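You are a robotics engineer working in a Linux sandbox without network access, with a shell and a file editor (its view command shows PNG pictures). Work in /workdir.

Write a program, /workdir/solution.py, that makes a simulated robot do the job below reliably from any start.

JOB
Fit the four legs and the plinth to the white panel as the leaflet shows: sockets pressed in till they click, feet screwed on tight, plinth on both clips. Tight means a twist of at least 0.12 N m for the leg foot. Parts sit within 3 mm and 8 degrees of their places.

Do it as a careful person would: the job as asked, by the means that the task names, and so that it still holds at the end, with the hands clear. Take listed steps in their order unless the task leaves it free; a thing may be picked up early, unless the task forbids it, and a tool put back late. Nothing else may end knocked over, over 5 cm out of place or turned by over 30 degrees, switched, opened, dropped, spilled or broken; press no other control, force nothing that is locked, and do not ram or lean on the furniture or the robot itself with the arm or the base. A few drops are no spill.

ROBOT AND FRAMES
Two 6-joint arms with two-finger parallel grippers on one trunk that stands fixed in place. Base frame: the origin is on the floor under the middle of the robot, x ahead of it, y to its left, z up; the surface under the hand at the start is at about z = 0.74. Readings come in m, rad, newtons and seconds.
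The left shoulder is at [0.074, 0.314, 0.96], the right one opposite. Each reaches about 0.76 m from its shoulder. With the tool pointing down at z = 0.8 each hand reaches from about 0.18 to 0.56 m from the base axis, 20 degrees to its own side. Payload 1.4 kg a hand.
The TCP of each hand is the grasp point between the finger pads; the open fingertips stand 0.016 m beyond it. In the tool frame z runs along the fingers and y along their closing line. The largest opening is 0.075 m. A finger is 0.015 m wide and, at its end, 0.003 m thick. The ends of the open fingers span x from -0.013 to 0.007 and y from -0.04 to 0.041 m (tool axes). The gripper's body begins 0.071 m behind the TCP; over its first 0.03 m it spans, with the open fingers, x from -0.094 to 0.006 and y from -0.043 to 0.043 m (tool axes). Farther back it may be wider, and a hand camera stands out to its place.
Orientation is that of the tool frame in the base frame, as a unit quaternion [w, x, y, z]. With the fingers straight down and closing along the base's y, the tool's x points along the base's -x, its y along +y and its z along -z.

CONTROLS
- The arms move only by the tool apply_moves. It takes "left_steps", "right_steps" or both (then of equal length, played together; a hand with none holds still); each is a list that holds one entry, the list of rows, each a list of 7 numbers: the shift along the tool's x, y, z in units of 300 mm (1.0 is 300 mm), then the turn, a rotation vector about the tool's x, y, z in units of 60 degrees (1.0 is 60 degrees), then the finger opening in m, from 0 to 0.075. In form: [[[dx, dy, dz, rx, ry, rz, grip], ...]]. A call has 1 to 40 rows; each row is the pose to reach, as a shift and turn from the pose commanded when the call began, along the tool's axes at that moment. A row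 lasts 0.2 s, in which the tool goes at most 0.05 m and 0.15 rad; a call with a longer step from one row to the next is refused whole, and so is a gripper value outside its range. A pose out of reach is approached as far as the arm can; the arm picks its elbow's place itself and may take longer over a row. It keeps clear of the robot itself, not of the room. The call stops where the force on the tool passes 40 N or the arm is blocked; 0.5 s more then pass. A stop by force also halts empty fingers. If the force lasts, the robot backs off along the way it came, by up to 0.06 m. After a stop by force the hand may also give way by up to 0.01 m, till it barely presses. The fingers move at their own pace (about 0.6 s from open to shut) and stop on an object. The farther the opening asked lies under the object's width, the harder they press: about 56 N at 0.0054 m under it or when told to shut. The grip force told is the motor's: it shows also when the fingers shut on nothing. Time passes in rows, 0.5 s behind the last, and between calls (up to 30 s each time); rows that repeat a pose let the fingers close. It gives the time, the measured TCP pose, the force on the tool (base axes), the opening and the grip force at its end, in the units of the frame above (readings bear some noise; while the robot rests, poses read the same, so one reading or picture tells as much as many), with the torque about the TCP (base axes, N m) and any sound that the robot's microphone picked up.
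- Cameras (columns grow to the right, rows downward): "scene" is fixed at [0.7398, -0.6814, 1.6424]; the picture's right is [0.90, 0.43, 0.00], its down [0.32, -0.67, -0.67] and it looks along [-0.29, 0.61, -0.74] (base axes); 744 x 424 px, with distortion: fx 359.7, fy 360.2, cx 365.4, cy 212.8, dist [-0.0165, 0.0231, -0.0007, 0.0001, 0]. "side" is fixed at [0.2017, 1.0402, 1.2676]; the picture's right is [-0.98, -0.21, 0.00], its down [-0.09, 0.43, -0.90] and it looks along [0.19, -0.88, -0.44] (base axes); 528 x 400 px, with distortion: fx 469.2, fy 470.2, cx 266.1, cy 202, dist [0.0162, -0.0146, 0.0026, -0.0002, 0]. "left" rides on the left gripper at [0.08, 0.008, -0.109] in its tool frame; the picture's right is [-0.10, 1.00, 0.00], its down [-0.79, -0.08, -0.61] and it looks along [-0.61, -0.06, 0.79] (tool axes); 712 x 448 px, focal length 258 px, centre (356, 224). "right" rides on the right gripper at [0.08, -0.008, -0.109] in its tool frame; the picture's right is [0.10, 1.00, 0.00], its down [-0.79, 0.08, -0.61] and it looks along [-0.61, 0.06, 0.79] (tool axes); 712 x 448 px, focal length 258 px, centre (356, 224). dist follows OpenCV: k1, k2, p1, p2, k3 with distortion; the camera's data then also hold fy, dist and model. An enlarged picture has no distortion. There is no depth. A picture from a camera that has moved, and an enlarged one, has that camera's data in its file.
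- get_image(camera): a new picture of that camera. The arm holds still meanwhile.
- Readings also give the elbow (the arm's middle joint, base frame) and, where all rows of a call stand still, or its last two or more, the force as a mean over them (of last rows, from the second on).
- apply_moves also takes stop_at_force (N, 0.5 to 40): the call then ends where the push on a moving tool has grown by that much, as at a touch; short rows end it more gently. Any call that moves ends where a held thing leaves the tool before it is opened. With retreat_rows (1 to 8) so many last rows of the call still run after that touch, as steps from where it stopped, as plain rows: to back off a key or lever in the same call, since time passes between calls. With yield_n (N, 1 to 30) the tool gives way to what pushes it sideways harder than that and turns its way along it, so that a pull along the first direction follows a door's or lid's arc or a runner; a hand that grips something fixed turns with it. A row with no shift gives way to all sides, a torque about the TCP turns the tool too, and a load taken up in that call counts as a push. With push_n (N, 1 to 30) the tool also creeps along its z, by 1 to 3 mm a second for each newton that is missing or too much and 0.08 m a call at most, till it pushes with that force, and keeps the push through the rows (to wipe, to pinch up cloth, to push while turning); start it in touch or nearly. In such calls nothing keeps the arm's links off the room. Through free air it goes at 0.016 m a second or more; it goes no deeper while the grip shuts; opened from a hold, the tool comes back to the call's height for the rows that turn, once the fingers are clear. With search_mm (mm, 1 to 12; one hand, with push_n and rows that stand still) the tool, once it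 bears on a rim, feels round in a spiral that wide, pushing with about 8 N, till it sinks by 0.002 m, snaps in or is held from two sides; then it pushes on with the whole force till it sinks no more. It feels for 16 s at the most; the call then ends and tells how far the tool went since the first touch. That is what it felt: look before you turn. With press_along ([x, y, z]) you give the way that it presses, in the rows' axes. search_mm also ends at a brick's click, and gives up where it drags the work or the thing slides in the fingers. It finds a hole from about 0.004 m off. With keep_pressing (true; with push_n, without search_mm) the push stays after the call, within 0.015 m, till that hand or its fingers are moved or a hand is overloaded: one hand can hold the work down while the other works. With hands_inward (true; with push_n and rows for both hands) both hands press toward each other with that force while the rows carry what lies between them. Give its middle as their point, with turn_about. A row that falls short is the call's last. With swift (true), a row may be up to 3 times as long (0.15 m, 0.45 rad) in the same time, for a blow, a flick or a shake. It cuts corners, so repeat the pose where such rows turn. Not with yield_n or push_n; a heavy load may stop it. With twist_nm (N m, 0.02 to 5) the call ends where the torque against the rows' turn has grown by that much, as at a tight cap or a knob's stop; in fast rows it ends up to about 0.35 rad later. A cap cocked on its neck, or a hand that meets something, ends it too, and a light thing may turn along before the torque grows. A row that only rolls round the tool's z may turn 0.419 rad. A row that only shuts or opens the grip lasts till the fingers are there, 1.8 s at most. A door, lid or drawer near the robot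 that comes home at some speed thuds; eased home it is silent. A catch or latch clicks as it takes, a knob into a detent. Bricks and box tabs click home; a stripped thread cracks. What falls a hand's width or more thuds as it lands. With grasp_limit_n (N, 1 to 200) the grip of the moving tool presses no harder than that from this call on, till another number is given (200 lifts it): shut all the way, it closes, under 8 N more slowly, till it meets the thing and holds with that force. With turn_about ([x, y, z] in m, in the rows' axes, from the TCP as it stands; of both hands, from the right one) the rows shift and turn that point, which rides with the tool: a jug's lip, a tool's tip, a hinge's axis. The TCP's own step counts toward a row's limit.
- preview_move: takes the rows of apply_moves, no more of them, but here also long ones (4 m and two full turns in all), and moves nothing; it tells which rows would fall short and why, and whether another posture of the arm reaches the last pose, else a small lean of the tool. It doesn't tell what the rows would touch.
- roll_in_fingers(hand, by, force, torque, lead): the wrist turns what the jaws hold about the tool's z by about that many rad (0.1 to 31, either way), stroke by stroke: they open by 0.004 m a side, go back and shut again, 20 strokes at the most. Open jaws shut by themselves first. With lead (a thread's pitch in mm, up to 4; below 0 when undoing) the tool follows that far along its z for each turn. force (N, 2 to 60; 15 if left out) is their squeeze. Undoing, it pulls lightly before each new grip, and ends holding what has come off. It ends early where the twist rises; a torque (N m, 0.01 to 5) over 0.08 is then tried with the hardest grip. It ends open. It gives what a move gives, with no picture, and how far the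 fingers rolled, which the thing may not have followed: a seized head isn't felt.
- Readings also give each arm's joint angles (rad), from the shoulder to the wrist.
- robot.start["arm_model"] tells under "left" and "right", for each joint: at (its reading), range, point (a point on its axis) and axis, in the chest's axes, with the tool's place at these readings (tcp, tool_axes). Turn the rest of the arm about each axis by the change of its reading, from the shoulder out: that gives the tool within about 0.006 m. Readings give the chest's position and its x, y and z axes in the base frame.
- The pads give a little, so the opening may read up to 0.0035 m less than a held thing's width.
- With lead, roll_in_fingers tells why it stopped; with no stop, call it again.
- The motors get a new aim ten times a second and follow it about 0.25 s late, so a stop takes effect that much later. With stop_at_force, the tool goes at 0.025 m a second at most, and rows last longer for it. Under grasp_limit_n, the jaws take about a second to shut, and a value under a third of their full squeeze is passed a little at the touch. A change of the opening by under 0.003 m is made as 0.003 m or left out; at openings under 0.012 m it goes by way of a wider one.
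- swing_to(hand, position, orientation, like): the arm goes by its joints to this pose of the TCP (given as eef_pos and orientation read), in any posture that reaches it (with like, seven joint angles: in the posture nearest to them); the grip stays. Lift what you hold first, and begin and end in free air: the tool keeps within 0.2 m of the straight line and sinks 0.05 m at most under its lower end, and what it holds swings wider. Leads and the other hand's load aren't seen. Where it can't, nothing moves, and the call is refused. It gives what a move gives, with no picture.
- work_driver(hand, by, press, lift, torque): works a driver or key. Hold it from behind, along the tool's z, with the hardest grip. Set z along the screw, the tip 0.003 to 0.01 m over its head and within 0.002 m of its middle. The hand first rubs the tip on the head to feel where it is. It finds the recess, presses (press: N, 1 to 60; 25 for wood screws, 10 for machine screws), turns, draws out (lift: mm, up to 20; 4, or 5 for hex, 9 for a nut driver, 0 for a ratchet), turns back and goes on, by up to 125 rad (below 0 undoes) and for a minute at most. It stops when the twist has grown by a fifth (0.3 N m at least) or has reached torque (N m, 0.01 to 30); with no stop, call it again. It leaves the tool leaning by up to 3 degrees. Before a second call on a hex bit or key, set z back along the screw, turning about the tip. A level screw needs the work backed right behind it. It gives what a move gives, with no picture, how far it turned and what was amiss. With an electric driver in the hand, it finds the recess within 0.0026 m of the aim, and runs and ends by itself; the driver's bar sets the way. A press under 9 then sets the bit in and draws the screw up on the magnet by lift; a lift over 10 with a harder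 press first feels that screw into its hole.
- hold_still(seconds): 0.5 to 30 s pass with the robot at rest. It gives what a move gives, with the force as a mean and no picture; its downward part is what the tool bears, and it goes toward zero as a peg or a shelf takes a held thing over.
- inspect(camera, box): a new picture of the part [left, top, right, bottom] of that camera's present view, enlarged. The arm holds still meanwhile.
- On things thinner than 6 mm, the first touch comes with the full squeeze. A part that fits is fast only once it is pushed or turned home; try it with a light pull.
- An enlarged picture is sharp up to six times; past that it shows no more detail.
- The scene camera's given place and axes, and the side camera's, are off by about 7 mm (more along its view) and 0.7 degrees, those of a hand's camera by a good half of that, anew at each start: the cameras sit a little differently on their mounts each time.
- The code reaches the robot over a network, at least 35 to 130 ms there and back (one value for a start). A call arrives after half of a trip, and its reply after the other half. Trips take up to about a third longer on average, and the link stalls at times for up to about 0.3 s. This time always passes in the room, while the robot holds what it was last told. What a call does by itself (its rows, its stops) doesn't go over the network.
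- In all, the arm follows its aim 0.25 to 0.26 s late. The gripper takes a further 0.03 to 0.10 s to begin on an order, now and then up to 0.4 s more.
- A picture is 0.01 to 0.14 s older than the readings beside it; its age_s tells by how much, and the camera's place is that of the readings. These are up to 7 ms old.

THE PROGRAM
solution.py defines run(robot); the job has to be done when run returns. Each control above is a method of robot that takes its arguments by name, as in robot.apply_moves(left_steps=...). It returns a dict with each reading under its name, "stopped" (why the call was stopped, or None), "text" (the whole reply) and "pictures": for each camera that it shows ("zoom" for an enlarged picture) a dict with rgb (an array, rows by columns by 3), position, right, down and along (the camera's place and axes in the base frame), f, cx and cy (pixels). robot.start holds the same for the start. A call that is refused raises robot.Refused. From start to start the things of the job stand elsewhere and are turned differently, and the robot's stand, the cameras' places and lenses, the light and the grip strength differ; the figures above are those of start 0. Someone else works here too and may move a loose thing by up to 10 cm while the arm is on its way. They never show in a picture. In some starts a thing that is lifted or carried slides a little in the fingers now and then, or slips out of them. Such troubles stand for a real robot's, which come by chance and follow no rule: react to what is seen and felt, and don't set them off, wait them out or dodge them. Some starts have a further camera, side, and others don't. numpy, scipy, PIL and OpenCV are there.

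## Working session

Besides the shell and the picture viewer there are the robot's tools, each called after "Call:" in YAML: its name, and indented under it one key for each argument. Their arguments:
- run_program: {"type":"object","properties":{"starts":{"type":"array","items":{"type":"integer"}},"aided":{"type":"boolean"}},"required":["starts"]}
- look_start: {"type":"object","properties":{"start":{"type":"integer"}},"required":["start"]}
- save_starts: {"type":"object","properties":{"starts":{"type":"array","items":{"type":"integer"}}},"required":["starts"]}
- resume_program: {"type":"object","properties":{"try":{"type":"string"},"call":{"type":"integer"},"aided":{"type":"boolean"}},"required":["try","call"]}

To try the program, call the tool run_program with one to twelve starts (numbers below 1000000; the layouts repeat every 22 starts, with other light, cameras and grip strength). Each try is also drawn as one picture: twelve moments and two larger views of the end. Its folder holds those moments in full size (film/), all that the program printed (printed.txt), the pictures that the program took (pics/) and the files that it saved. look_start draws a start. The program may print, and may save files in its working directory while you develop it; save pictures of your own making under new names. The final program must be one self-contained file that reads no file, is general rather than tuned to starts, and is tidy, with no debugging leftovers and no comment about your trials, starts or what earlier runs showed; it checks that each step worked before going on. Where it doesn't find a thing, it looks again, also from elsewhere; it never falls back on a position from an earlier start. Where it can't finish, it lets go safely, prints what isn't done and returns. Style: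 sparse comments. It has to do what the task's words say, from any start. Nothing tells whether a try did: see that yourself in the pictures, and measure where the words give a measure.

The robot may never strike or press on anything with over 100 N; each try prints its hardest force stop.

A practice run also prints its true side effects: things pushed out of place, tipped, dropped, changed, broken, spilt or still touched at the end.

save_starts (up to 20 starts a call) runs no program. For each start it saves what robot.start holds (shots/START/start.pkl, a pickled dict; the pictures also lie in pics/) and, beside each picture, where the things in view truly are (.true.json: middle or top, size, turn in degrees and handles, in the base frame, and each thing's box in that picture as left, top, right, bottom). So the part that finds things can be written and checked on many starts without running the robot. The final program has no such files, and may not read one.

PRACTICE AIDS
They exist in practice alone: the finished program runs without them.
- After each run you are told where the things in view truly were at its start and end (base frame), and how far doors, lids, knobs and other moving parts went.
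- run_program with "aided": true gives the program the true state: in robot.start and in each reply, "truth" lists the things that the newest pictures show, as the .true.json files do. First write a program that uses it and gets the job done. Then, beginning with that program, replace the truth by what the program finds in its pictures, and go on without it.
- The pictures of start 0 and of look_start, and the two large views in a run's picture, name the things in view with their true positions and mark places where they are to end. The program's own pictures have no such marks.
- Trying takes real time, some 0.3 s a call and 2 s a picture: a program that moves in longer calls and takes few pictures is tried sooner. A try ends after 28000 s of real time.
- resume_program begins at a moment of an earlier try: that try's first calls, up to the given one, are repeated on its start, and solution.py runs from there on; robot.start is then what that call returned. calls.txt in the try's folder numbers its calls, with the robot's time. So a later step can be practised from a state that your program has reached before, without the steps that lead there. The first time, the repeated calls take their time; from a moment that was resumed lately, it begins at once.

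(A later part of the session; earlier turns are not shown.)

```bash
cd /workdir; cat dev/p8_job.py
```

```text
# ---------------------------------------------------------------- the table

PANEL_VIEWS = [(0, 18, 0.46), (45, 18, 0.4), (35, 40, 0.4), (0, 45, 0.47), (-35, 40, 0.4), (-50, 18, 0.4),
               (-80, 18, 0.36), (0, 10, 0.34), (80, 18, 0.36)]
TABLE_VIEWS = [(0.56, 0.1, 0), (0.34, 0.2, -20), (0.58, 0.28, 25), (0.3, 0.36, 0), (0.58, 0.42, -25),
               (0.3, 0.54, 20), (0.5, 0.56, 25), (0.42, 0.64, -20)]
COUNTS = {"socket": 4, "tube": 4, "clip": 2, "foot": 4, "plinth": 1}
SOCKET_LOW = -9.5
TUBE_LOW = SOCKET_LOW + SOCKET_FLOOR
# For each part: what it goes onto, its height over the panel when home, how far it slides there (mm).
SEATS = {"socket": ("panel", SOCKET_LOW, -SOCKET_LOW),
         "tube": ("socket", TUBE_LOW, SOCKET_TOP - SOCKET_FLOOR),
         "clip": ("tube", SOCKET_LOW + SOCKET_TOP, TUBE_TOP + SOCKET_FLOOR - SOCKET_TOP),
         "foot": ("tube", TUBE_LOW + TUBE_TOP - STEM, STEM)}
THREAD, PLINTH_BACK = 0.012, 0.1006
LYING = {"socket": 103, "tube": 90, "foot": 61}


def joined(parts):
    """One body for the parts of a leg, the lowest first."""
    T = parts[0].T
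    return Body("leg", T, [solid.lifted(part.T[2, 3] - T[2, 3]) for part in parts for solid in part.solids])


class Bench:
    """What is known of the table, and the ways to move over it."""

    def __init__(self, robot):
        self.arms = [Arm(robot, "left"), Arm(robot, "right")]
        self.panel, self.table, self.things = None, None, []
        self.legs = {hole: {} for hole in HOLES}
        self.surveys, self.tried, self.failed = 0, [], []

    def other(self, arm):
        return self.arms[arm is self.arms[0]]

    def home(self, kind, hole=None, over=0.0):
        place = PLINTH_BACK * X if kind == "plinth" else np.r_[hole, SEATS[kind][1]] * MM
        return self.panel.T @ pose(place + over * Z)

    def bodies(self, *but):
        return [body for body in self.things if body not in but]

    def near(self, body):
        return [other for other in self.bodies(body) if other.kind not in ("rest", "leaflet", "unseen")
                and norm(other.middle - body.middle) < other.radius + body.radius + 0.17]

    def fitted(self):
        return [body for body in self.things if body.fitted]

    def unfitted(self):
        return [body for body in self.bodies(self.panel) if not body.fitted] + FIXTURES

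    def wanted(self, kind):
        return COUNTS[kind] - sum(body.kind == kind for body in self.fitted())

    def loose(self, kind):
        parts = [body for body in self.things if body.kind == kind and not body.fitted]
        return sorted(parts, key=lambda part: -part.found)[:self.wanted(kind)]

    def around(self, arm, *but):
        other = self.other(arm)
        return self.bodies(arm.held, *but) + FIXTURES + as_obstacle(other, other.q, other.width)

    def travel(self, arm, q, grip=None):
        arm.take_aim()
        arm.follow(route(arm, q, self.around(arm)), 0.7 if arm.held else 1.0, grip)

    def park(self, arm):
        q = np.array([arm.sign * 0.75, -0.45, 0.25, -0.45, 0, 0])
        if abs(arm.q - q).max() > 0.1:
            self.travel(arm, q)

    # Looking.

    def view(self, arm, target, aside, tilt, distance, *bodies):
        """A picture of the target, enlarged round the bodies if some are given; None if the arm can't get there."""
        q = lookout(arm, target, aside, tilt, distance, self.around(arm))
        if q is None:
            return None
        self.travel(arm, q, WIDEST)
        return self.close_up(arm, *bodies) if bodies else arm.look()

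    def close_up(self, arm, *bodies):
        points = np.vstack([apply(body.T, body.points) for body in bodies])
        return arm.look(np.vstack([points + 0.012 * way for way in (X, -X, Y, -Y)]))

    def calibrate(self, arm):
        """Learns the arm's reading errors from views of the bare panel; gives those views."""
        views, movable, arm.sightings = [], self.panel is None, []
        for aside, tilt, distance in PANEL_VIEWS * 2:
            target = np.array([0.44, 0, PANEL_TOP]) if self.panel is None else self.panel.T[:3, 3]
            view = self.view(arm, target, aside, tilt, distance)
            if view is None:
                continue
            known = len(arm.sightings)
            if not (known and sight_panel(arm, view, self.panel.T, known < 4)
                    or sight_panel(arm, view, spot_panel(view), True)):
                continue
            if self.panel is None:
                found = view.T @ arm.sightings[0][1]
                self.panel = Body("panel", pose([*found[:2, 3], PANEL_TOP], turn(Z * turn_of(found)[2])))
            arm.calibrate(self.panel, movable)
            views.append(view)
            if len(views) == len(PANEL_VIEWS):
                break
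        if len(views) < 5:
            raise Trouble("the panel is not to be seen")
        for view in views:
            T = arm.truly(view.q)
            view.T, view.hidden = T @ arm.true_mount(), arm.own_bodies(T)
        return views

    def look_round(self):
        """Views of the whole table from both hands, from other angles each time."""
        views, swing = [], (1, -1, 0.3)[self.surveys % 3]
        for arm in self.arms:
            self.park(self.other(arm))
            if self.table is None:
                views += self.calibrate(arm)
            else:
                views += [self.view(arm, self.panel.T[:3, 3], aside, 18, 0.42) for aside in (-35, 35)]
            views += [self.view(arm, np.array([x, arm.sign * y, TABLE]), arm.sign * aside * swing, 10, 0.42)
                      for x, y, aside in TABLE_VIEWS]
        self.park(self.arms[1])
        self.surveys += 1
        if self.table is None:
            self.table = self.panel.T.copy()
        return [view for view in views if view]

    def shift_panel(self, T):
        """Takes note that the panel, with all that is fitted to it, lies at T."""
        change = pose([*T[:2, 3], PANEL_TOP], turn(Z * turn_of(T)[2])) @ inv(self.panel.T)
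        for body in self.fitted() + [self.panel]:
            body.T = change @ body.T

    def find_panel(self, views):
        """Finds the panel again in views of it."""
        fits = [(0.38, None)]
        for view in [None] + views[:3]:
            seen = Body("panel", self.panel.T if view is None else spot_panel(view))
            for reaches in ((25, 18, 12, 8), (8, 5, 3, 2, 1.5)):
                legs = [Body(part.kind, seen.T @ inv(self.panel.T) @ part.T) for part in self.fitted()]
                found, count, _ = refine(seen, views, [20, 20, 1, 0.3, 0.3, 5], legs + self.loose("plinth"), reaches, 1.0, 7 * MM)
            log("panel", "%.2f" % found, count, (gap(self.panel.T, seen.T) * 1e3).round(1))
            fits.append((found * (count > 60), seen.T))
            if fits[-1][0] > 0.6:
                break
        T = max(fits, key=lambda fit: fit[0])[1]
        if T is None:
            raise Trouble("the panel is not to be seen")
        self.shift_panel(T)

    def on_table(self, body):
        x, y, z = apply(inv(self.table), body.middle)
        return -0.22 < x < 0.4 and abs(y) < 0.635

    def take_stock(self):
        """Finds all that stands on the table."""
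        self.things = self.bodies(UNSEEN) + [UNSEEN]
        views = []
        for _ in range(2):
            views += self.look_round()
            survey = Survey(views)
            if self.surveys > 1:
                self.find_panel([views[i] for i in survey.best_for(self.panel)])
                self.check_legs(survey)
            fixed, ground = self.fitted(), [self.panel]
            ground += [body for body in self.things if "block" in body.kind] or survey.blocks()
            plinth = survey.plinth(ground[:1] + fixed) if self.wanted("plinth") else None
            boards = [plinth] if plinth else []
            boards += [body for body in self.things if body.kind == "rest"] or [Body("rest", body.T) for body in boards]
            parts = [part for part in survey.parts(ground, fixed + boards[:bool(plinth)]) if self.on_table(part)]
            self.things = ground + fixed + boards + parts + survey.leaflet(self.panel) + [UNSEEN]
            log("stock", [(p.kind, round(float(p.found), 2), p.middle.round(3).tolist(), round(lean(p.T) / DEG)) for p in parts], plinth and plinth.middle)
            if all(len(self.loose(kind)) == self.wanted(kind) for kind in COUNTS):
                break
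        self.things.remove(UNSEEN)

    def seated(self, survey, kind, hole):
        """A part of this kind that the survey shows in its seat; None if there is none."""
        others = [body for body in self.fitted() if body is not self.legs[hole].get(kind)] + [self.panel]
        for over, heading in itertools.product((0, THREAD) if kind == "foot" else (0,), range(0, 360, 360 - 340 * (kind == "clip"))):
            home = self.home(kind, hole, over)
            part = Body(kind, home @ pose(R=turn(Z * heading * DEG)))
            found = survey.fitted(part, others, [3, 3, 3, 3, 3, 10], (5, 3, 1.5))
            log("seated", kind, hole, heading, "%.2f" % found) if found > 0.3 or kind != "clip" else 0
            if found > 0.55 and norm(gap(home, part.T)[:3]) < 0.005 and lean(part.T) < 7 * DEG:
                return part
        return None

    def check_legs(self, survey):
        """Strikes off the fitted parts that are gone, and takes over those that have dropped into their seats."""
        for (hole, leg), (kind, (under, _, _)) in itertools.product(self.legs.items(), SEATS.items()):
            possible = (under == "panel" or under in leg) and (kind != "clip" or hole in FAR)
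            if kind not in leg:
                if part := possible and self.seated(survey, kind, hole):
                    leg[kind], part.fitted = part, True
                    self.things.append(part)
            elif not possible or kind != "clip" and np.subtract(*survey.overlap(leg[kind], [self.panel])) < 0:
                log("gone", kind, hole)
                self.things.remove(leg.pop(kind))

    def relook(self, arm, part):
        """Fits the part to a close view of it from where the hand is."""
        seen, view = Body(part.kind, part.T), self.close_up(arm, part)
        other = self.other(arm)
        view.hidden += as_obstacle(other, other.q, other.width)
        spreads = [4, 4, 1.5, 0.5, 0.5, 2] if part.fitted else [4, 4, 2, 4, 4, 5]
        found, count, _ = refine(seen, [view], hinged(seen, pose(seen.middle), spreads), self.near(part),
                                 (7, 5, 3, 1.5, 1), vague=FAINT * (part.kind in ("foot", "plinth")))
        if part.kind == "clip" and not part.fitted:
            find_tab(seen, view, self.near(part))
        log("relook", part.kind, "%.2f" % found, count, (gap(part.T, seen.T) * 1e3).round(1))
        show(view, [seen], self.near(part), "relook")
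        if found < 0.4 or count < 25:
            raise Lost(f"the {part.kind} is not where it was")
        part.T = seen.T

    def sight_leg(self, arm, part):
        """Finds how the leg that the part belongs to leans in its socket, if the hand's camera shows it."""
        leg = next(leg for leg in self.legs.values() if part in leg.values())
        tube, parts = leg["tube"], [leg[kind] for kind in ("tube", "foot") if kind in leg]
        seen = joined(parts)
        view = self.close_up(arm, seen)
        others = [body for body in self.near(tube) if body not in parts]
        found, count, _ = refine(seen, [view], hinged(seen, seen.T, [2.5, 2.5, 1.5, 2.5, 2.5, 0.1]), others,
                                 (12, 8, 5, 3, 1.5, 1), vague=FAINT)
        log("sight leg %.2f" % found, count, (gap(tube.T, seen.T) * 1e3).round(1))
        show(view, [Body("leg", seen.T, seen.solids)], others, "leg")
        if found > 0.45 and count > 25:
            for one in parts[::-1]:
                one.T = seen.T @ pose((one.T[2, 3] - tube.T[2, 3]) * Z, inv(tube.T)[:3, :3] @ one.T[:3, :3])

    def measure(self, arm, part, stands, spreads, guesses=(), pieces=()):
        """Fits the part to views from the hand, each of which is first set right by the panel and its sockets."""
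        other, views, own = self.other(arm), [], [part, *pieces]
        holes = [hole for hole in HOLES if self.legs[hole].get("socket", part) not in own]
        sockets = [self.legs[hole]["socket"] for hole in holes]
        frame = Body("panel", self.panel.T, SHAPES["panel"][:2] + [
            Round(SOCKET_LOW + low, SOCKET_LOW + high, radius, BLACK, at=hole) for hole in holes
            for low, high, radius in ((PEG, SOCKET_FLOOR, 27.9), (SOCKET_FLOOR, SOCKET_TOP, 21.45))])
        others = [body for body in self.near(self.panel) if body not in sockets + own]
        nearby = [socket for socket in sockets if part.distance(socket.middle) < 0.06]
        for heading, tilt, distance in stands:
            aside = (turn_of(self.panel.T)[2] - bearing(arm, part.middle)) / DEG - arm.sign * heading
            whole = self.view(arm, part.middle, aside, tilt, distance)
            if whole is None:
                continue
            close, frame.T = self.close_up(arm, part, *nearby), self.panel.T
            for view in (whole, close):
                view.hidden += as_obstacle(other, other.q, other.width)
            found, count, _ = refine(frame, [whole, close], [3, 3, 2, 0.4, 0.4, 0.5], others + [part], (6, 4, 2.5, 1.5, 1))
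            log("  anchor %.2f" % found, count, (gap(self.panel.T, frame.T) * 1e3).round(1))
            if found > 0.4 and count > 40:
                close.T = self.panel.T @ inv(frame.T) @ close.T
                views.append(close)
        others += sockets + [self.panel]
        reaches, vague = ((14, 10, 7, 5, 3, 1.5, 1), FAINT) if part.kind == "plinth" else ((5, 3, 1.5, 1), 0.0)

        def fit(T):
            body = Body(part.kind, T, part.solids)
            found, count, _ = refine(body, views, hinged(body, T, spreads), others, reaches, 0.2, vague=vague)
            return found * count + sum(support(body, view, others, SHADED) for view in views), found, count, body

        fits = [fit(T) for T in (part.T, *guesses)]
        for _ in range(3):
            _, found, count, seen = max(fits, key=lambda one: one[0])
            fits.append(fit(seen.T))
        log("measure", part.kind, "%.2f" % found, count, (gap(part.T, seen.T) * 1e3).round(1), "first %.2f %d" % fits[0][1:3])
        for view in views: show(view, [seen, frame.__class__("panel", self.panel.T, frame.solids)], [body for body in others if body not in sockets + [self.panel]], "measure")
        if found < 0.4 or count < 25:
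            raise Trouble(f"the {part.kind} is not to be seen")
        part.T = seen.T

    # Planning.

    def doubts(self, arm, tools):
        """What to take off the ratings of tool poses like those that have failed."""
        return 0.8 * sum((norm(tools[..., :3, 3] - T[:3, 3]) < 0.03) & ((tools[..., :3, :3] * T[:3, :3]).sum((-2, -1)) > 2.9)
                         for culprit, T in self.failed if culprit is arm)

    def options(self, kind, T, rises, *but, reserve=0.0):
        """Ratings by arm, grasp and heading for a part at T."""
        tools, widths = grasps(kind)
        return np.array([ratings(arm, T @ tools, widths, self.bodies(*but) + FIXTURES, rises, reserve)
                         - self.doubts(arm, T @ tools) for arm in self.arms])

    def grounded(self, part):
        """The part's pose, raised if it was measured to reach into the table or the panel."""
        floor = PANEL_TOP if self.panel.distance(np.r_[part.middle[:2], PANEL_TOP - 0.009]) < 0 else TABLE
        return nudged(part.T, np.clip(floor - apply(part.T, part.points)[:, 2].min(), 0, 0.006) * Z)

    def grip_rating(self, part, shift=0 * Z):
        return self.options(part.kind, nudged(self.grounded(part), shift), (0.035,), part).max()

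    def spots(self, part):
        """A few free places to set the part down: between the arms, and near to each."""
        local = square_grid(np.arange(-0.155, 0.16, 0.02), np.arange(-0.54, 0.55, 0.02)).reshape(-1, 3)
        need = 0.035 if lean(part.T) < 0.8 else part.radius + 0.01
        out = (abs(local[:, :2]) - [0.135, 0.15]).max(1)
        holes = norm(local[:, None, :2] - np.array(HOLES) * MM).min(1)
        points = apply(self.panel.T, local - np.outer(out > 0, Z) * (PANEL_TOP - TABLE))
        room = np.min([body.distance(points + 0.01 * Z) for body in self.bodies(part, self.panel)], 0)
        free = (abs(out) > need - 0.008) & (holes > 0.035) & (room > need + 0.012)
        free &= apply(inv(self.table), points)[:, 0] - need > -0.195
        points, cramped = points[free], np.maximum(0.1 - room[free], 0)
        reach = np.array([norm((points - arm.base)[:, :2]) for arm in self.arms])
        chosen = []
        for cost, most in ((reach.max(0), 5), (abs(reach[0] - 0.37), 2), (abs(reach[1] - 0.37), 2)):
            cost = cost + 1.5 * cramped + 0.1 * norm(points - part.middle)
            for _ in range(most):
                apart = np.all([norm(points - spot) > 0.05 for spot in chosen + [Z * 9]], 0)
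                if apart.any():
                    chosen.append(points[apart][cost[apart].argmin()])
        return chosen

    def stopovers(self, part):
        """Poses in which the part can be left to be gripped anew."""
        poses = [resting(part.kind, 0, heading * DEG) for heading in range(0, 360, 30 if part.kind == "clip" else 360)]
        if lean(part.T) > 0.8 and part.kind != "clip":
            poses += [resting(part.kind, LYING[part.kind] * DEG, heading * DEG) for heading in range(0, 360, 45)]
        return [nudged(T, spot) for spot in self.spots(part) for T in poses]

    def plan(self, kind, end):
        """The part to take, the arm, the grasp and its width, and where to set the part down first (None if nowhere)."""
        parts = self.loose(kind)
        if not parts:
            raise Lost(f"no {kind} is to be seen")
        for leeway in (0, 0.005):
            starts = [self.options(kind, nudged(self.grounded(part), leeway * Z), (0.035,), part) for part in parts]
            if np.isfinite(np.max(starts)):
                break
        best = (-np.inf,)

        def ending(T):
            # Gripped as it lies, a tube would have its lower end out of the camera's sight.
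            return end - np.inf if kind == "tube" and lean(T) > 0.8 else end

        def consider(part, start, target, value, stop):
            nonlocal best
            both = np.minimum(start.max(2), target) + 0.1 * (start.max(2) + target)
            side, k = np.unravel_index(both.argmax(), both.shape)
            if value(both.max()) > best[0]:
                best = value(both.max()), part, self.arms[side], k, start[side, k].argmax(), stop

        pairs = sorted(zip(parts, starts), key=lambda pair: lean(pair[0].T) - pair[1].max())
        for part, start in pairs:
            consider(part, start, ending(part.T), lambda first: first, None)
        for number, (part, start) in enumerate(pairs):
            if best[0] > (-np.inf if number else 2.3):
                break
            stops = self.stopovers(part)
            mids = np.array([self.options(kind, T, (0.035,), part).max(2) for T in stops])
            last = np.minimum(mids, [ending(T) for T in stops]).max((1, 2))
            onward = np.maximum(last, [np.minimum(np.minimum(mids, mid).max((1, 2)), last).max() - 1 for mid in mids])
            for T, mid, rest in zip(stops, mids, onward):
                consider(part, start, mid, lambda first: min(first, 1.2 * rest) + 0.1 * first - 1.5, T)
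        if not np.isfinite(best[0]):
            raise Trouble(f"no {kind} can be brought to its place")
        _, part, arm, k, heading, stop = best
        log("plan", kind, "value %.2f" % best[0], arm.side, part.middle, "lean %.0f" % (lean(part.T) / DEG), "tilt %.0f" % (np.arccos(-grasps(kind)[0][k, 0, 2, 2]) / DEG), None if stop is None else stop[:3, 3])
        return part, arm, grasps(kind)[0][k, heading], grasps(kind)[1][k], stop

    def turned(self, arm, poses, rises, span=0):
        """That one of the poses of the held part which suits the arm best, turned about its axis if it is round."""
        headings = range(0, 360, 360 if arm.held.kind in ("clip", "plinth") else 10)
        poses = np.array([[T @ pose(R=turn(Z * heading * DEG)) for heading in headings] for T in poses])
        for leeway in (0, 0.005, 0.012):
            tools = backed(poses @ inv(arm.hold), 0, leeway)
            rating = ratings(arm, tools, arm.span, self.bodies(arm.held) + FIXTURES, rises)
            rating = ndimage.minimum_filter1d(rating, 2 * span + 1, mode="wrap")
            if rating.size == 1 or np.isfinite(rating.max()):
                return poses[np.unravel_index(rating.argmax(), rating.shape)]
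        raise Trouble(f"the {arm.held.kind} can't be brought there as it is held")

    # Taking and setting down.

    def opening(self, arm, part, T, width, approach):
        """The widest opening for the way to this grasp that leaves the fingers enough room."""
        q = arm.joints(np.array([backed(T, *way) for way in ((0, 0), *approach)]))
        openings = np.minimum(width + AJAR + np.array([0.014, 0.007, 0]), WIDEST)
        room = np.array([clearance(*arm_cloud(arm, q, opening), self.around(arm, part), 0.011).min() for opening in openings])
        return openings[(room > room[-1] - 0.5 * MM).argmax()]

    def take(self, arm, part, tool, width, approach=APPROACH, limit=FULL_GRIP):
        """Takes hold of the part with the tool at this pose in the part's frame."""
        T = part.T @ tool
        self.tried = [(arm, T)]
        self.travel(arm, arm.joints(backed(T, *approach[1])), self.opening(arm, part, T, width, approach))
        if not part.fitted:
            self.relook(arm, part)
            if norm(gap(T, part.T @ tool)[3:]) > 12 * DEG:
                raise Askew(f"the {part.kind} has turned")
        elif part.kind in ("tube", "foot"):
            self.sight_leg(arm, part)
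        else:
            with contextlib.suppress(Lost):
                self.relook(arm, part)
        T, arm.span, arm.way_out = part.T @ tool, width, approach
        arm.glide(backed(T, *approach[0]), 0.5)
        arm.correct(backed(T, *approach[0]), [0.007, 0.003, 0.007])
        arm.glide(T, 0.25)
        if norm(gap(T, arm.T)[:3]) < 0.013:
            arm.correct(T, [0.004, 0.003, 0.006], 2)
        log("grasp miss", (gap(T, arm.T) * 1e3).round(1), "open %.3f" % arm.width)
        if norm(gap(T, arm.T)[:3]) > 0.007:
            raise Trouble(f"the fingers don't get round the {part.kind}")
        arm.work_fingers(0.0, limit)
        log("  width", arm.width, width)
        if not -0.005 < arm.width - width < 0.003:
            raise Lost(f"the fingers missed the {part.kind}")
        arm.held, arm.hold = part, inv(tool)

    def check_hold(self, arm, *ahead):
        """Measures how the part lies in the fingers; gives the picture, which also shows the bodies ahead."""
        part, hand = arm.held, arm.T
        if arm.width < arm.span - 0.012:
            arm.held = None
            raise Slipped(f"the {part.kind} slipped out of the fingers")
        part.T = held = hand @ arm.hold
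        down = hand[2, 1] * hand[:3, 1] - Z
        slides = [nudged(held, drop * down) for drop in np.arange(0, GRIPS[part.kind][3] + 1, 8) * MM]
        view = self.close_up(arm, part, Body(part.kind, slides[-1]), *ahead)
        others, vague = self.near(part), SHADED if part.kind == "clip" else FAINT
        rough, fine = ([6, 2, 6, 2, 10, 3], (6, 3)), ([3, 1, 3, 2, 4, 3], (2, 1, 0.6, 0.5))
        fits = [(-15, held)]
        for k, change in enumerate(np.random.default_rng(0).normal(size=(48, 6)) * [4 * MM, 0, 4 * MM, 0.035, 0.1, 0.05]):
            change = change * np.repeat([k > 0, k % 2], 3)
            part.T = hand @ pose(change[:3], turn(change[3:])) @ inv(hand) @ slides[k // 4 % len(slides) * (k % 4 > 1)]
            for spreads, reaches in (rough, fine)[k % 3 == 2:]:
                refine(part, [view], hinged(part, hand, spreads), others, reaches, step=1.5 * MM, vague=vague)
            fits.append((support(part, view, others, vague) - norm(gap(held, part.T) * np.repeat([500, 80], 3)), part.T))
        score, part.T = max(fits, key=lambda fit: fit[0])
        log("hold", "%.0f %.0f" % (fits[1][0], score), (gap(held, part.T) * 1e3).round(1))
        arm.hold = inv(hand) @ part.T
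        show(view, [part], self.near(part), "hold", (hand, held))
        return view

    def let_go(self, arm):
        """Opens the fingers and draws the hand back the way it came."""
        if arm.held and not arm.held.fitted:
            arm.held.T = arm.T @ arm.hold
        arm.held, arm.load = None, 0.0
        arm.work_fingers(min(max(arm.span, arm.width - 0.01) + AJAR, WIDEST))
        T, stations, arm.way_out = arm.T, arm.way_out, ()
        for station, speed in zip(stations, (0.3, 0.5)):
            if slack(arm.joints(backed(T, *station))) > -0.05:
                arm.glide(backed(T, *station), speed)

    def set_down(self, arm, *poses):
        part, T = arm.held, self.turned(arm, poses, (0.035,))
        self.travel(arm, arm.joints(nudged(T, 0.035 * Z) @ inv(arm.hold)))
        self.check_hold(arm)
        arm.glide(nudged(T, 0.006 * Z) @ inv(arm.hold), 0.3)
        arm.lower(T[2, 3] - 0.003)
        log("set down", (arm.tip - T[:3, 3]) * 1e3)
        self.let_go(arm)

    def plan_rake(self, clip):
        """The hand, its pose with the shut fingers in the ring, and the shift that makes the clip easier to grip."""
        T, bodies = self.grounded(clip), self.bodies(clip) + FIXTURES
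        ring_middle, best, plan = apply(T, CLIP_TOP / 2 * MM * Z), max(self.grip_rating(clip) + 1, 0), None
        for arm, aside, length in itertools.product(self.arms, range(-50, 51, 25), (0.03, 0.05, 0.07)):
            heading = bearing(arm, ring_middle)
            shift = -length * turn(Z * (heading + aside * DEG)) @ X
            swept = np.array([apply(nudged(T, t * shift), clip.points) for t in (0.5, 1)])
            if abs(T[2, 2]) > 0.9 and clearance(swept, 0.0, bodies, 0.01, False).min() > 0.006:
                tools = np.array([[pose(ring_middle, pointing(heading, tilt * DEG) @ turn(Z * roll * DEG)) @ pose(-0.018 * Z)]
                                  for tilt in (20, 35, 42, 48, 55) for roll in (-90, 0, 90)])
                rating = np.minimum(*(ratings(arm, at, -0.016, bodies, (0.035,)) for at in (tools, pose(shift) @ tools)))
                value = min(rating.max(), self.grip_rating(clip, shift)) + 0.1 * rating.max() - 3 * length
                if value > best:
                    best, plan = value, (arm, tools[rating.argmax(), 0], shift)
        log("rake", "%.2f" % best, plan and (plan[0].side, "tilt %.0f" % (np.arccos(-plan[1][2, 2]) / DEG), plan[2]))
        return plan

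    def rake(self, clip, arm, T, shift):
        self.park(self.other(arm))
        self.park(arm)
        arm.work_fingers(0.0)
        self.travel(arm, arm.joints(backed(T, *APPROACH[1])))
        planned = clip.T
        self.relook(arm, clip)
        T = nudged(T, gap(planned, clip.T)[:3])
        for back in (0.03, 0):
            arm.glide(backed(T, back), 0.25)
            arm.correct(backed(T, back), 0.004)
        T, clip.T = nudged(T, shift + 0.005 * unit(shift)), nudged(clip.T, shift)
        arm.glide(T, 0.15)
        log("raked", (gap(T, arm.T) * 1e3).round(1), arm.force)
        arm.glide(backed(T, 0, 0.035), 0.25)
        arm.glide(backed(T, *APPROACH[1]))
        self.relook(arm, clip)
        self.park(arm)

    def fetch(self, kind, end):
        """Gets a part of this kind into a hand that can bring it to its place, by way of stopovers if need be."""
        for _ in range(8):
            clips = self.loose(kind) if kind == "clip" else []
            if clips and max(map(self.grip_rating, clips)) < 0.5 and (way := self.plan_rake(clips[0])):
                self.rake(clips[0], *way)
                continue
            part, arm, tool, width, stop = self.plan(kind, end)
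            self.park(self.other(arm))
            try:
                self.take(arm, part, tool, width)
            except Askew:
                continue
            arm.rise(0.035)
            self.check_hold(arm)
            if stop is None:
                return arm
            self.set_down(arm, stop)
            self.relook(arm, part)
        raise Trouble(f"the {kind} can't be gripped as it has to be")
```

```bash
cd /workdir; cat dev/p7_grasp.py dev/p5_room.py; ls runs | tail -12
```

```text
# ---------------------------------------------------------------- choosing grasps

# Width between the fingers, height of the pinch on the part, how far beyond the TCP the pinch lies,
# and how far the part can slide without falling (mm).
GRIPS = {"socket": (43, 32, 5, 16), "tube": (34, 100, 0, 32), "foot": (51, 38, 3, 16), "clip": (42, 13, 9, 8),
         "plinth": (16, 131, 4, 16)}
FLAT = ("panel", "block", "high block", "robot")
AJAR = 0.018
# The last stations on the way to a grasp: back along the fingers, and up.
APPROACH, FROM_THE_SIDE = ((0.03, 0), (0.03, 0.05)), ((0.025, 0), (0.05, 0))


@functools.cache
def grasps(kind):
    """Tool poses in the part's frame, and widths. The poses in one row hold the part alike."""
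    width, height, beyond, _ = GRIPS[kind]

    def row(tilt, headings, x=0.0, width=width, y=0.0, height=height, beyond=beyond):
        return np.array([pose(np.array([x, y, height]) * MM, pointing(heading * DEG, tilt * DEG))
                         @ pose(np.array([2, 0, -beyond]) * MM) for heading in headings]), width * MM

    if kind == "clip":
        rows = [row(tilt, [heading], *((6.75, 55.5) if abs(heading) == 90 else ()))
                for tilt in (-25, 0, 20, 35, 42, 50) for heading in range(-180, 180, 15)]
        rows += [row(tilt, [heading], 6.75, 55.5) for tilt in (-42, -50) for heading in (-90, 90)]
        rows += [row(-46, [heading]) for heading in (-180, -150, -135, -45, -30, 0, 30, 45, 135, 150)]
        rows += [(pose(CLIP_TOP * MM * Z, turn(X * np.pi)) @ tools, width) for tools, width in rows]
        rows += [row(61, [heading], *((6.75, 55.5) if abs(heading) == 90 else ()), height=14.5, beyond=12)
                 for heading in range(-180, 180, 10)]
    elif kind == "plinth":
        rows = [row(tilt, [90 * sign], 8, y=-back * sign) for sign in (1, -1)
                for tilt, back in ((0, 0), (20, 0), (33, 0), (40, 14), (45, 20), (52, 30), (60, 34))]
    else:
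        rows = [row(tilt, range(0, 360, 10)) for tilt in [*range(-180, 180, 10), 15, 25, 35, 45, 55]]
    if kind == "tube":
        rows += [row(sign * tilt, range(0, 360, 10), height=height, beyond=8) for sign in (1, -1)
                 for height, tilts in ((108, range(40, 131, 10)), (63, range(60, 131, 15))) for tilt in tilts]
    points = np.vstack([solid.skin(4 * MM) for solid in SHAPES[kind]])

    def clear(tool, width):
        closing = [finger for more in (2, 8, 14, 20, 26) for finger in fingers(width + more * MM)]
        return Body("hand", tool, closing + HOUSING + CAMERA_ARM).distance(points).min() > 0

    rows = [(tools, width) for tools, width in rows if clear(tools[0], width)]
    return tuple(np.array(v) for v in zip(*rows))


def round_grasps(places, beyond):
    """Tool poses round a part's axis, 10 degrees apart: one row for each tilt and height."""
    return np.array([[pose(height * MM * Z, pointing(heading * DEG, tilt * DEG)) @ pose(np.array([2, 0, -beyond]) * MM)
                      for heading in range(0, 360, 10)] for tilt, height in places])


TUBE_HOLDS = round_grasps(itertools.product((-70, -62, -54, -46, -40, 70), (60, 72, 84)), 7)
FOOT_TURNS = round_grasps([(tilt, 38) for tilt in (0, 8, 16, 24, 32, 40, 48, 56, 64, 72)], 4)


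def backed(T, back, up=0.0):
    """Tool poses drawn back along the fingers and raised."""
    T = T.copy()
    T[..., :3, 3] += up * Z - back * T[..., :3, 2]
    return T


def ratings(arm, tools, widths, bodies, rises=(), reserve=0.0, approach=APPROACH):
    """How well the arm can come to each tool pose with open fingers, and rise from it; -inf where it can't."""
    q = arm.joints(np.array([backed(tools, *way) for way in [(0, 0), *approach, *((0, up) for up in rises)]]))
    spare, bend = slack(q).min(0), arm.bend(q).min(0) - reserve
    rating = np.full(spare.shape, -np.inf)
    able = (spare > 0.03) & (tools[..., 2, 2] < -0.3) & (bend > 0.19 - 0.75 * reserve)
    if able.any():
        q = q[:, able]
        cloud = arm_cloud(arm, q.reshape(-1, 6), np.tile(np.broadcast_to(widths, len(tools))[able.nonzero()[0]] + AJAR, len(q)))
        flat, loose = (clearance(*cloud, [body for body in bodies if (body.kind in FLAT) == low], enough, low)
                       .reshape(len(q), -1).min(0) for low, enough in ((True, 0.005), (False, 0.013)))
        trunk = clearance(*cloud, FIXTURES[:1], 0.018, False).reshape(len(q), -1).min(0)
        tilt = np.arccos(np.minimum(-tools[able][:, 2, 2], 1))
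        ease = np.minimum(spare[able] / 0.25, 1) - tilt - abs(q[0, :, 4:]) @ [0.6, 0.15] - 80 * (0.018 - trunk)
        ease -= 1.5 * np.maximum(0.4 - bend[able], 0) + 12 * np.maximum(0.19 - bend[able], 0)
        rating[able] = np.where((flat > MM) & (loose > 2 * MM), 150 * loose + 100 * flat + ease, -np.inf)
    return rating


# ---------------------------------------------------------------- keeping clear

FIXTURES = [Body("robot", pose(), [box((-100, 159), (-424, 424), (700, 909))]),
            *(Body("robot", pose(), [Round(880, 1030, 62, BLACK, at=(60, y))]) for y in (300, -300)),
            Body("wall", pose(), [box((850, 1000), (-900, 900), (700, 1500))])]
UNSEEN = Body("unseen", pose(), [box((200, 800), (-750, 750), (740, 900))])
PALM = [(x * MM, y * MM, -68 * MM) for x in range(-77, 0, 17) for y in range(-30, 31, 20)]
HAND_POINTS = np.vstack([solid.skin(16 * MM) for solid in HOUSING + CAMERA_ARM] + [PALM])
FINGER_POINTS = np.vstack([solid.skin(9 * MM) for solid in fingers(0.002)[::2]])


def arm_cloud(arm, q, width):
    """Points and their radii that cover the hand and the links behind it, for joint angles q (n, 6)."""
    T, places, axes = arm.frames(q)
    hand = np.vstack([FINGER_POINTS, HAND_POINTS]) @ T[:, :3, :3].transpose(0, 2, 1) + T[:, None, :3, 3]
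    hand[:, :len(FINGER_POINTS)] += np.sign(FINGER_POINTS[:, 1:2]) * (T[:, :3, 1] * np.c_[width / 2 - MM])[:, None]
    motor = places[:, 4] + 0.045 * axes[:, 4]
    links = [places[:, 4], motor, (motor + places[:, 3]) / 2]
    links += [places[:, 3] + t * (places[:, 2] - places[:, 3]) for t in (0, 0.15, 0.3, 0.5, 0.75, 1)]
    radii = np.r_[np.zeros(hand.shape[1]), np.full(len(links), 0.042)]
    return np.concatenate([hand, np.stack(links, 1)], 1), radii


def clearance(points, radii, bodies, enough=0.04, table=True):
    """For each set of points (n, m, 3), the least distance to the table and the bodies."""
    radii, flat = np.broadcast_to(radii, points.shape[:2]).ravel(), points.reshape(-1, 3)
    columns, least = flat.T.copy(), np.minimum(flat[:, 2] - TABLE * table - radii, enough)
    for body in bodies:
        corners = apply(body.T, body.points)
        low, high = corners.min(0) - enough, corners.max(0) + enough
        near = np.flatnonzero((columns[1] + radii > low[1]) & (columns[1] - radii < high[1]))
        for k in (2, 0):
            near = near[(columns[k, near] + radii[near] > low[k]) & (columns[k, near] - radii[near] < high[k])]
        if len(near):
            least[near] = np.minimum(least[near], body.distance(flat[near]) - radii[near])
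    return least.reshape(points.shape[:2]).min(1)


def carried(arm, q, part, hold):
    T = arm.truly(q) @ hold
    return part.points @ T[:, :3, :3].transpose(0, 2, 1) + T[:, None, :3, 3]


def as_obstacle(arm, q, width):
    points, radii = arm_cloud(arm, q[None], width)
    links = [Body("link", pose(p)) for p in points[0][radii > 0]]
    return links + [Body("hand", arm.truly(q), fingers(width) + HOUSING + CAMERA_ARM)]


def climb(arm, q, room):
    """Small steps from the joint angles q toward height and room."""
    path, steps = [q], unit(np.random.default_rng(0).normal(size=(70, 6))) * [0.025, 0.025, 0.04, 0.06, 0.06, 0.08]
    while len(path) < 22:
        near = path[-1] + steps
        near = near[(slack(near) > min(slack(path[-1]), 0.02)) & (arm.bend(near) > min(arm.bend(path[-1]), 0.4))]
        free = room(near)
        worth = arm.truly(near)[:, 2, 3] + 0.025 * np.log(np.clip(free, 0, 0.03) + 0.003) + 10 * np.minimum(free, 0)
        path.append(near[worth.argmax()])
    return path[::3]


def route(arm, goal, bodies):
    """A way to the joint angles that keeps clear of the bodies, rising from the shoulder where need be."""

    def room(q):
        # The wrist has to stay ahead of the shoulder's axis as well.
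        ahead = chain(0 * Z, q * [0, 1, 1, 1, 1, 1])[1][:, 4, 0] - 0.04
        free = np.minimum(clearance(*arm_cloud(arm, q, arm.width), bodies), ahead)
        if arm.held:
            free = np.minimum(free, clearance(carried(arm, q, arm.held, arm.hold), 0.0, bodies))
        return free

    def raised(q, by):
        return np.maximum(q - by * np.array([0, 1, -0.25 * (by > 0.5), 0, 0, 0]), np.minimum(LOW, q))

    def paths():
        yield from arches([arm.q], [goal])
        if best[0] < -0.008:
            out, into = climb(arm, arm.q, room), climb(arm, goal, room)[::-1]
            for ends in ((out, [goal]), ([arm.q], into), (out, into)):
                yield from arches(*ends)

    def arches(out, into):
        for up, down in sorted(itertools.product((0, 0.12, 0.25, 0.45, 0.7), repeat=2), key=sum):
            yield [*out, raised(out[-1], up), raised(into[0], down), *into]

    ends = np.array([arm.q, goal])
    tight, spots = room(ends), arm.truly(ends)[:, :3, 3]
    best = (-np.inf,)
    for path in paths():
        q = np.vstack([np.linspace(a, b, int(abs(b - a).max() / 0.05) + 2) for a, b in zip(path, path[1:])])
        away = norm(arm.truly(q)[:, None, :3, 3] - spots)
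        wanted = np.minimum(0.03, (np.minimum(tight, 0.03) - 0.003 + 0.15 * away).min(1))
        free = room(q)
        best = max(best, ((free - wanted).min(), path[1:], free.min()), key=lambda way: way[0])
        if best[0] >= 0:
            break
    log("route %.4f %.4f" % (best[0], best[2]), len(best[1])) if best[0] < -0.005 or len(best[1]) > 3 else 0
    if best[0] < -0.015 and best[2] < min(tight.min() - 0.002, 0.006):
        raise Trouble(f"the {arm.side} arm finds no free way")
    return best[1]


def viewpoint(arm, target, heading, tilt, distance, aside=0.0):
    """Joint angles from which the camera sees the target, clear of the fingers."""
    R = pointing(heading, tilt)
    ray = arm.mount[:3, :3] @ unit(np.array([aside, -0.42, 1]))
    return arm.joints(pose(target - R @ (arm.mount[:3, 3] + ray * distance), R))


def bearing(arm, point):
    return np.arctan2(point[1] - arm.base[1], point[0] - arm.base[0])


def lookout(arm, target, aside, tilt, distance, bodies):
    """The viewpoint nearest to the one asked for that the arm can take with room to spare."""
    for more, farther in sorted(itertools.product(range(0, 50, 5), (0, 0.03, 0.06, 0.1, -0.04)),
                                key=lambda change: change[0] + 400 * abs(change[1])):
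        q = viewpoint(arm, target, bearing(arm, target) + aside * DEG, (tilt + more) * DEG, distance + farther)
        if slack(q) > 0.06 and arm.bend(q) > 0.3 and clearance(*arm_cloud(arm, q[None], arm.width), bodies)[0] > 0.025:
            return q
    return None
067_start3
067_start4
067_start6
067_start8
068_start48
068_start49
068_start50
068_start51
068_start52
068_start53
068_start54
068_start55
```

```bash
cd /workdir; sed -n 272,420p dev/p9_steps.py
```

```text
    def fit_foot(self, hole):
        """Sets a foot into its tube and runs it in; the push keeps the tube from turning along."""
        if "foot" not in self.legs[hole]:
            arm, home = self.insert("foot", hole, 2)
            arm.glide(nudged(home, THREAD * Z) @ inv(arm.hold), 0.2)
            self.swing(arm, nudged(home, THREAD * Z), 0, -20, -6 * Z)
            log("  rests", ((arm.tip - home[:3, 3]) * 1e3).round(1), arm.force)
            self.finish(arm, hole, THREAD)
        arm, tool, start, end = self.plan_run_in(hole)
        self.park(self.other(arm))
        frame, floor = self.take_foot(arm, hole, tool, start, APPROACH), self.home("foot", hole)[2, 3]
        strokes = int(np.ceil(THREAD_TURNS * 360 / (start - end)))
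        end, top = start - THREAD_TURNS * 360 / strokes, frame[2, 3]
        for done in range(strokes):
            if done:
                arm.work_fingers(0.067)
                self.swing(arm, frame, end, start)
                arm.work_fingers(0.0)
            if abs(arm.width - 0.05) > 0.004:
                raise Lost("the fingers missed the foot")
            frame[2, 3] = max(top - THREAD * (done + 1) / strokes, floor)
            self.swing(arm, frame, start, end, -9 * Z)
            log("  stroke", ((arm.tip - frame[:3, 3]) * 1e3).round(1), arm.force, arm.twist, arm.width)
        self.let_go(arm)
        self.legs[hole]["foot"].T = self.home("foot", hole)

    def plan_tightening(self, hole):
        """A rating; the hand that holds the tube and its grasp; the grasp of the other hand and its middle heading."""
        leg, best = self.legs[hole], (-np.inf,)
        holds, turns = self.home("tube", hole) @ TUBE_HOLDS, self.home("foot", hole) @ FOOT_TURNS
        for holder in self.arms:
            turner = self.other(holder)
            first = ratings(holder, holds, 0.034, self.bodies(leg["tube"]) + FIXTURES, (), 0.2, FROM_THE_SIDE)
            first -= self.doubts(holder, holds)
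            for at in zip(*np.unravel_index(np.argsort(-first, None), first.shape)):
                if first[at] > best[0] - 0.5:
                    bodies = self.bodies(*leg.values()) + FIXTURES + as_obstacle(holder, holder.joints(holds[at]), 0.04)
                    second = ratings(turner, turns, 0.051, bodies, (), 0.2, FROM_THE_SIDE) - self.doubts(turner, turns)
                    second = ndimage.minimum_filter1d(second, 5, mode="wrap")
                    row, heading = np.unravel_index(second.argmax(), second.shape)
                    value = min(first[at], second.max()) + 0.1 * (first[at] + second.max())
                    if value > best[0]:
                        best = value, holder, TUBE_HOLDS[at], FOOT_TURNS[row, 0], 10 * heading
        log("tightening", "%.2f" % best[0], best[1:] and (best[1].side, "holder tilt %.0f" % (np.arccos(-best[2][2, 2]) / DEG), "turner tilt %.0f" % (np.arccos(-best[3][2, 2]) / DEG)))
        return best

    def settle(self, hole):
        for kind in {"tube", "foot"} & set(self.legs[hole]):
            self.legs[hole][kind].T = self.home(kind, hole)

    def tighten(self, hole):
        """One hand holds the tube and feels the twist, while the other turns the foot till its fingers slip."""
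        self.settle(hole)
        value, *plan = self.plan_tightening(hole)
        if value < 1:
            self.draw_nearer(lambda T: -np.abs(apply(T, np.r_[hole, 0] * MM)) @ [15, 45, 0])
            value, *plan = self.plan_tightening(hole)
        if not plan:
            raise Trouble("the hands find no room to tighten the foot")
        holder, hold, tool, middle = plan
        turner = self.other(holder)
        self.park(turner)
        self.take(holder, self.legs[hole]["tube"], hold, 0.034, FROM_THE_SIDE)
        frame = self.take_foot(turner, hole, tool, middle + 20, FROM_THE_SIDE, TURNING_GRIP)
        holder.note(turner.reply)
        unloaded, felt, grip = holder.twist, [], TURNING_GRIP
        while len(felt) < 50:
            self.swing(turner, frame, middle + 20, middle - 20)
            holder.note(turner.reply)
            twists = unloaded - holder.twist, turner.twist
            felt.append(min(np.mean(twists), 1.5 * min(twists)))
            log("  twist %.2f %.2f" % (unloaded - holder.twist, turner.twist), grip, turner.reply[turner.side + "_finger_force"], ((turner.tip - frame[:3, 3]) * 1e3).round(1))
            if len(felt) > 1 and min(felt[-2:]) > TIGHT:
                break
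            if len(felt) > 1 and TIGHT / 3 < felt[-1] < TIGHT:
                grip = min(grip + 2, 2 * TURNING_GRIP)
            turner.work_fingers(0.067, grip)
            self.swing(turner, frame, middle - 20, middle + 20)
            turner.work_fingers(0.0, grip)
        else:
            raise Trouble("the foot doesn't get tight")
        self.done.add(("tighten", hole))
        for arm in (turner, holder):
            self.let_go(arm)
            self.park(arm)
        self.settle(hole)

    def leg_off(self, hole):
        """Measures a leg; gives how far its foot is off its place, with any rise counted twice."""
        self.settle(hole)
        self.legs[hole]["socket"].T = self.home("socket", hole)
        looker, parts = self.arms[hole[1] < 0], [self.legs[hole][kind] for kind in ("socket", "tube", "foot")]
        leg = joined(parts)
        self.park(self.other(looker))
        self.measure(looker, leg, LEG_STANDS, [1, 1, 2, 3, 3, 0.1], [nudged(leg.T, w=way * 2.5 * DEG) for way in ring(4)], parts)
        off = gap(parts[2].T, leg.T @ inv(parts[0].T) @ parts[2].T)
        log("leg off", hole, (off[:3] * 1e3).round(1), (off[3:5] / DEG).round(1))
        return max(norm(off[:2]), 2 * off[2])

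    def check_leg(self, hole):
        """Sees that a leg has stayed upright under load; if not, presses it in again by its foot."""
        for allowed in (2.2, 2.6, 3):
            if self.leg_off(hole) < allowed * MM:
                return
            arm, tool, start, end = self.plan_run_in(hole)
            self.park(self.other(arm))
            self.take_foot(arm, hole, tool, (start + end) / 2, APPROACH)
            arm.held.clicked, home = False, self.home("foot", hole) @ pose(R=turn(Z * (start + end) / 2 * DEG))
            self.press_in(arm, home)
            arm.bear(home, -4 * Z)
            arm.ease()
            self.let_go(arm)
        raise Trouble("the leg doesn't stand upright")

    # The plinth.

    def plinth_ways(self, panel):
        """Ratings by arm and grasp for bringing the plinth onto its clips, with the panel at this pose."""
        tools, widths = grasps("plinth")
        change, home = panel @ inv(self.panel.T), self.home("plinth")
        bodies = FIXTURES + [Body(part.kind, change @ part.T) for part in self.fitted() if part.kind != "plinth"]
        poses = np.array([change @ home @ T @ tools for T in (pose(), pose([STAND_OFF, 0, OVER_CLIPS]))])
        return np.array([np.min([ratings(arm, T, widths, bodies, (), 0.2, FROM_THE_SIDE) for T in poses], 0)
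                         for arm in self.arms])[..., 0]

    def drawn(self, hole, pull):
        """Where the panel slides to when the leg in this hole is drawn so far."""
        T = self.panel.T
        for _ in range(8):
            lever = T[:3, :3] @ np.r_[hole, 0] * MM
            w = np.cross(lever, pull / 8) / (0.16 ** 2 + lever @ lever)
            T = nudged(T, pull / 8 - np.cross(w, lever), w)
        return T

    def place_worth(self, T, reach):
        """What reach makes of the panel at T, less a charge for lying far from its first place or close to other things."""
        moved = gap(self.table, T)
        excess = max(norm(moved[:3]) / 0.041, norm(moved[3:]) / (20 * DEG), 1) - 1
        if excess > 0.1:
            return -np.inf
        room = clearance(apply(T, self.panel.points)[None], 0.0, self.unfitted(), 0.018, False)[0]
        return reach(T) - 4 * excess - 30 * (0.018 - room) - 9 * (room < 0.002)

    def plan_draw(self, reach):
        """The hand, leg, grasp and pull that bring the panel to where reach rates it best; None if there is no gain."""
        best, plan = reach(self.panel.T) + 0.4, None
        pulls = square_grid(np.arange(-70, 41, 10), np.arange(-45, 46, 5)).reshape(-1, 3) * MM
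        options = [(self.place_worth(self.drawn(hole, pull), reach) - 3 * norm(pull) - 0.3 * (hole in FAR), hole, pull)
```

```bash
cd /workdir; grep -n "pop\|heard" runs/068_start55/printed.txt | head -30; dev/LL 068_start55 140 | grep -n "#####\|!!!!!\|regrip\|e19" | head -70
```

```text
3:##### fit_socket (65, -100) t70 t131
18:##### fit_socket (65, 100) t199 t131
34:##### fit_socket (-95, -100) t248 t131
49:##### fit_socket (-95, 100) t297 t131
64:##### fit_tube (65, -100) t334 t131
78:##### fit_tube (65, 100) t374 t131
91:##### fit_tube (-95, -100) t413 t131
104:##### fit_tube (-95, 100) t460 t131
117:##### fit_clip (65, -100) t499 t131
131:regrip right 70 of 70 1.22
142:regrip right -69 of -69 1.12
150:##### fit_clip (65, 100) t563 t652
164:regrip left -70 of -70 1.06
171:regrip left -70 of -70 0.86
181:regrip left 75 of 141 0.72
191:regrip left 63 of 63 1.11
199:##### fit_foot (65, -100) t882 t660
229:##### fit_foot (65, 100) t891 t1124
259:##### fit_foot (-95, -100) t1384 t1130
269:!!!!! the place for the foot is not to be seen
280:##### fit_socket (-95, -100) t1579 t1616
287:!!!!! a part slipped out of the fingers
294:##### fit_socket (-95, -100) t1821 t1859
306:!!!!! the fingers don't get round the socket
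313:##### fit_socket (-95, -100) t2077 t2116
314:!!!!! no socket can be brought to its place
321:##### fit_socket (-95, -100) t2285 t2322
322:!!!!! no socket can be brought to its place
329:##### fit_socket (-95, -100) t2495 t2533
330:!!!!! no socket can be brought to its place
337:##### fit_socket (-95, -100) t2697 t2736
338:!!!!! no socket can be brought to its place
345:##### fit_socket (-95, -100) t2897 t2934
346:!!!!! no socket can be brought to its place
353:##### fit_socket (-95, -100) t3102 t3140
354:!!!!! no socket can be brought to its place
361:##### fit_socket (-95, -100) t3300 t3338
362:!!!!! no socket can be brought to its place
```

```bash
cd /workdir; dev/L 068_start55 | grep -n "##### fit_clip (65, -100)" ; dev/L 068_start55 | awk '/##### fit_clip \(65, -100\)/,/##### fit_clip \(65, 100\)/' | cut -c1-170 | tail -50; grep -n -i "heard\|sound" runs/068_start55/calls.txt | cut -c1-200 | head -20; ls runs/068_start55 | head -20;  ls runs/068_start55/film
```

```text
270:##### fit_clip (65, -100) t499 t131
  [v056]
  correct [ 1.5  1.2  0.8  7.7 -1.7 -1. ] [-1.6  1.4 -5.5 -0.9  4.7 -2.2]
  correct [ 1.3  0.2 -0.6  1.6 -5.  -4.8] [-0.2  3.6 -2.  -4.5 -3.7 -3.9]
grasp miss [-1.3 -0.2  0.6 -1.6  5.   4.8] open 0.075
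  #398 t575 apply_moves {'grasp_limit_n': 10} 
  width 0.0403 0.042
  #399 t584 apply_moves  heard: pop
  #402 t590 apply_moves {'grasp_limit_n': 200} 
  #405 t594 swing_to {'hand': 'right', 'like': [0.398, 0.482, 0.0, 1.716, 0.215, 1.208, -0.367]} 
  anchor 0.83 669 [-0.1  0.2 -1.1 -0.5 -3.7 23.3]
  #409 t596 swing_to {'hand': 'right', 'like': [0.429, 0.52, 0.0, 1.457, 0.63, 1.309, -0.41]} 
  anchor 0.68 641 [ 0.7 -0.2 -0.2 -3.3  0.6 21.4]
measure clip 0.67 118 [-0.3  0.1 -0.1 -8.5  9.2 44.5] first 0.66 117
  [v057]
  [v058]
clip off 72.34890429399658
  #413 t600 swing_to {'hand': 'right', 'like': [0.408, 0.764, 0.0, 0.998, 1.047, 1.203, -0.881]} 
  anchor 0.69 645 [ 0.3 -0.2 -0.4 -4.2  2.3 21.7]
  #417 t603 swing_to {'hand': 'right', 'like': [0.401, 0.803, 0.0, 0.935, 1.114, 1.178, -0.981]} 
  anchor 0.82 582 [ 0.7  0.6 -0.2 -0.5 -5.8 21.7]
  #421 t606 swing_to {'hand': 'right', 'like': [0.489, 0.759, 0.0, 1.011, 0.986, 1.442, -0.304]} 
  anchor 0.82 524 [ 1.   0.5 -0.6 -2.5 -6.1 21. ]
  #425 t609 swing_to {'hand': 'right', 'like': [0.539, 0.752, 0.0, 1.023, 0.967, 1.662, 0.321]} 
  anchor 0.83 450 [ 1.   0.6 -1.6 -4.  -6.3 18.3]
measure clip 0.74 295 [ -0.3   0.2  -0.3 -13.5  13.2 -62.8] first 0.74 295
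  [v059]
  [v060]
  [v061]
  [v062]
clip off 68.74844488837601
regrip right -69 of -69 1.12
  #429 t615 swing_to {'hand': 'right', 'like': [0.621, 0.775, 0.0, 0.974, 1.063, 1.923, 0.993]} 
relook clip 0.77 68 [ 3.   1.4 -0.6  0.2 -2.6  1.6]
  [v063]
  correct [ 0.9  1.2 -0.5  3.1 -7.5  4.1] [ 1.4  0.6  2.8 -9.8  1.5  2.8]
  correct [-1.7  0.5 -1.4  0.3  6.9  1.4] [ 1.4  2.3  0.9  2.6  2.5 -1.1]
grasp miss [ 1.7 -0.5  1.4 -0.3 -6.9 -1.4] open 0.075
  #435 t628 apply_moves {'grasp_limit_n': 10} 
  width 0.0403 0.042
  #439 t642 apply_moves {'grasp_limit_n': 200} 
  #442 t646 swing_to {'hand': 'right', 'like': [0.574, 0.454, 0.0, 1.751, 0.168, 1.782, 0.305]} 
  anchor 0.82 638 [ 0.   0.4 -1.1  1.9 -2.2 23.3]
  #446 t650 swing_to {'hand': 'right', 'like': [0.435, 0.639, 0.0, 1.225, 0.824, 1.351, -0.415]} 
  anchor 0.67 632 [ 0.8 -0.1 -0.2 -3.2  2.6 22.1]
measure clip 0.73 170 [  1.1   0.7  -0.5  -2.4  15.2 -21.9] first 0.73 170
  [v064]
  [v065]
clip off -1.252602603099148
== checkpoint 449 fit_clip
##### fit_clip (65, 100) t563 t652
calls.txt
film
film.png
log.txt
pics
printed.txt
solution.py
state_1006.pkl
state_1020.pkl
state_1159.pkl
state_117.pkl
state_1189.pkl
state_1325.pkl
state_1328.pkl
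state_146.pkl
state_1460.pkl
state_1463.pkl
state_1595.pkl
state_1598.pkl
state_1730.pkl
00_0s.png
01_75s.png
02_235s.png
03_447s.png
04_761s.png
05_1043s.png
06_1571s.png
07_2040s.png
08_2477s.png
09_2761s.png
10_3167s.png
11_3373s.png
```

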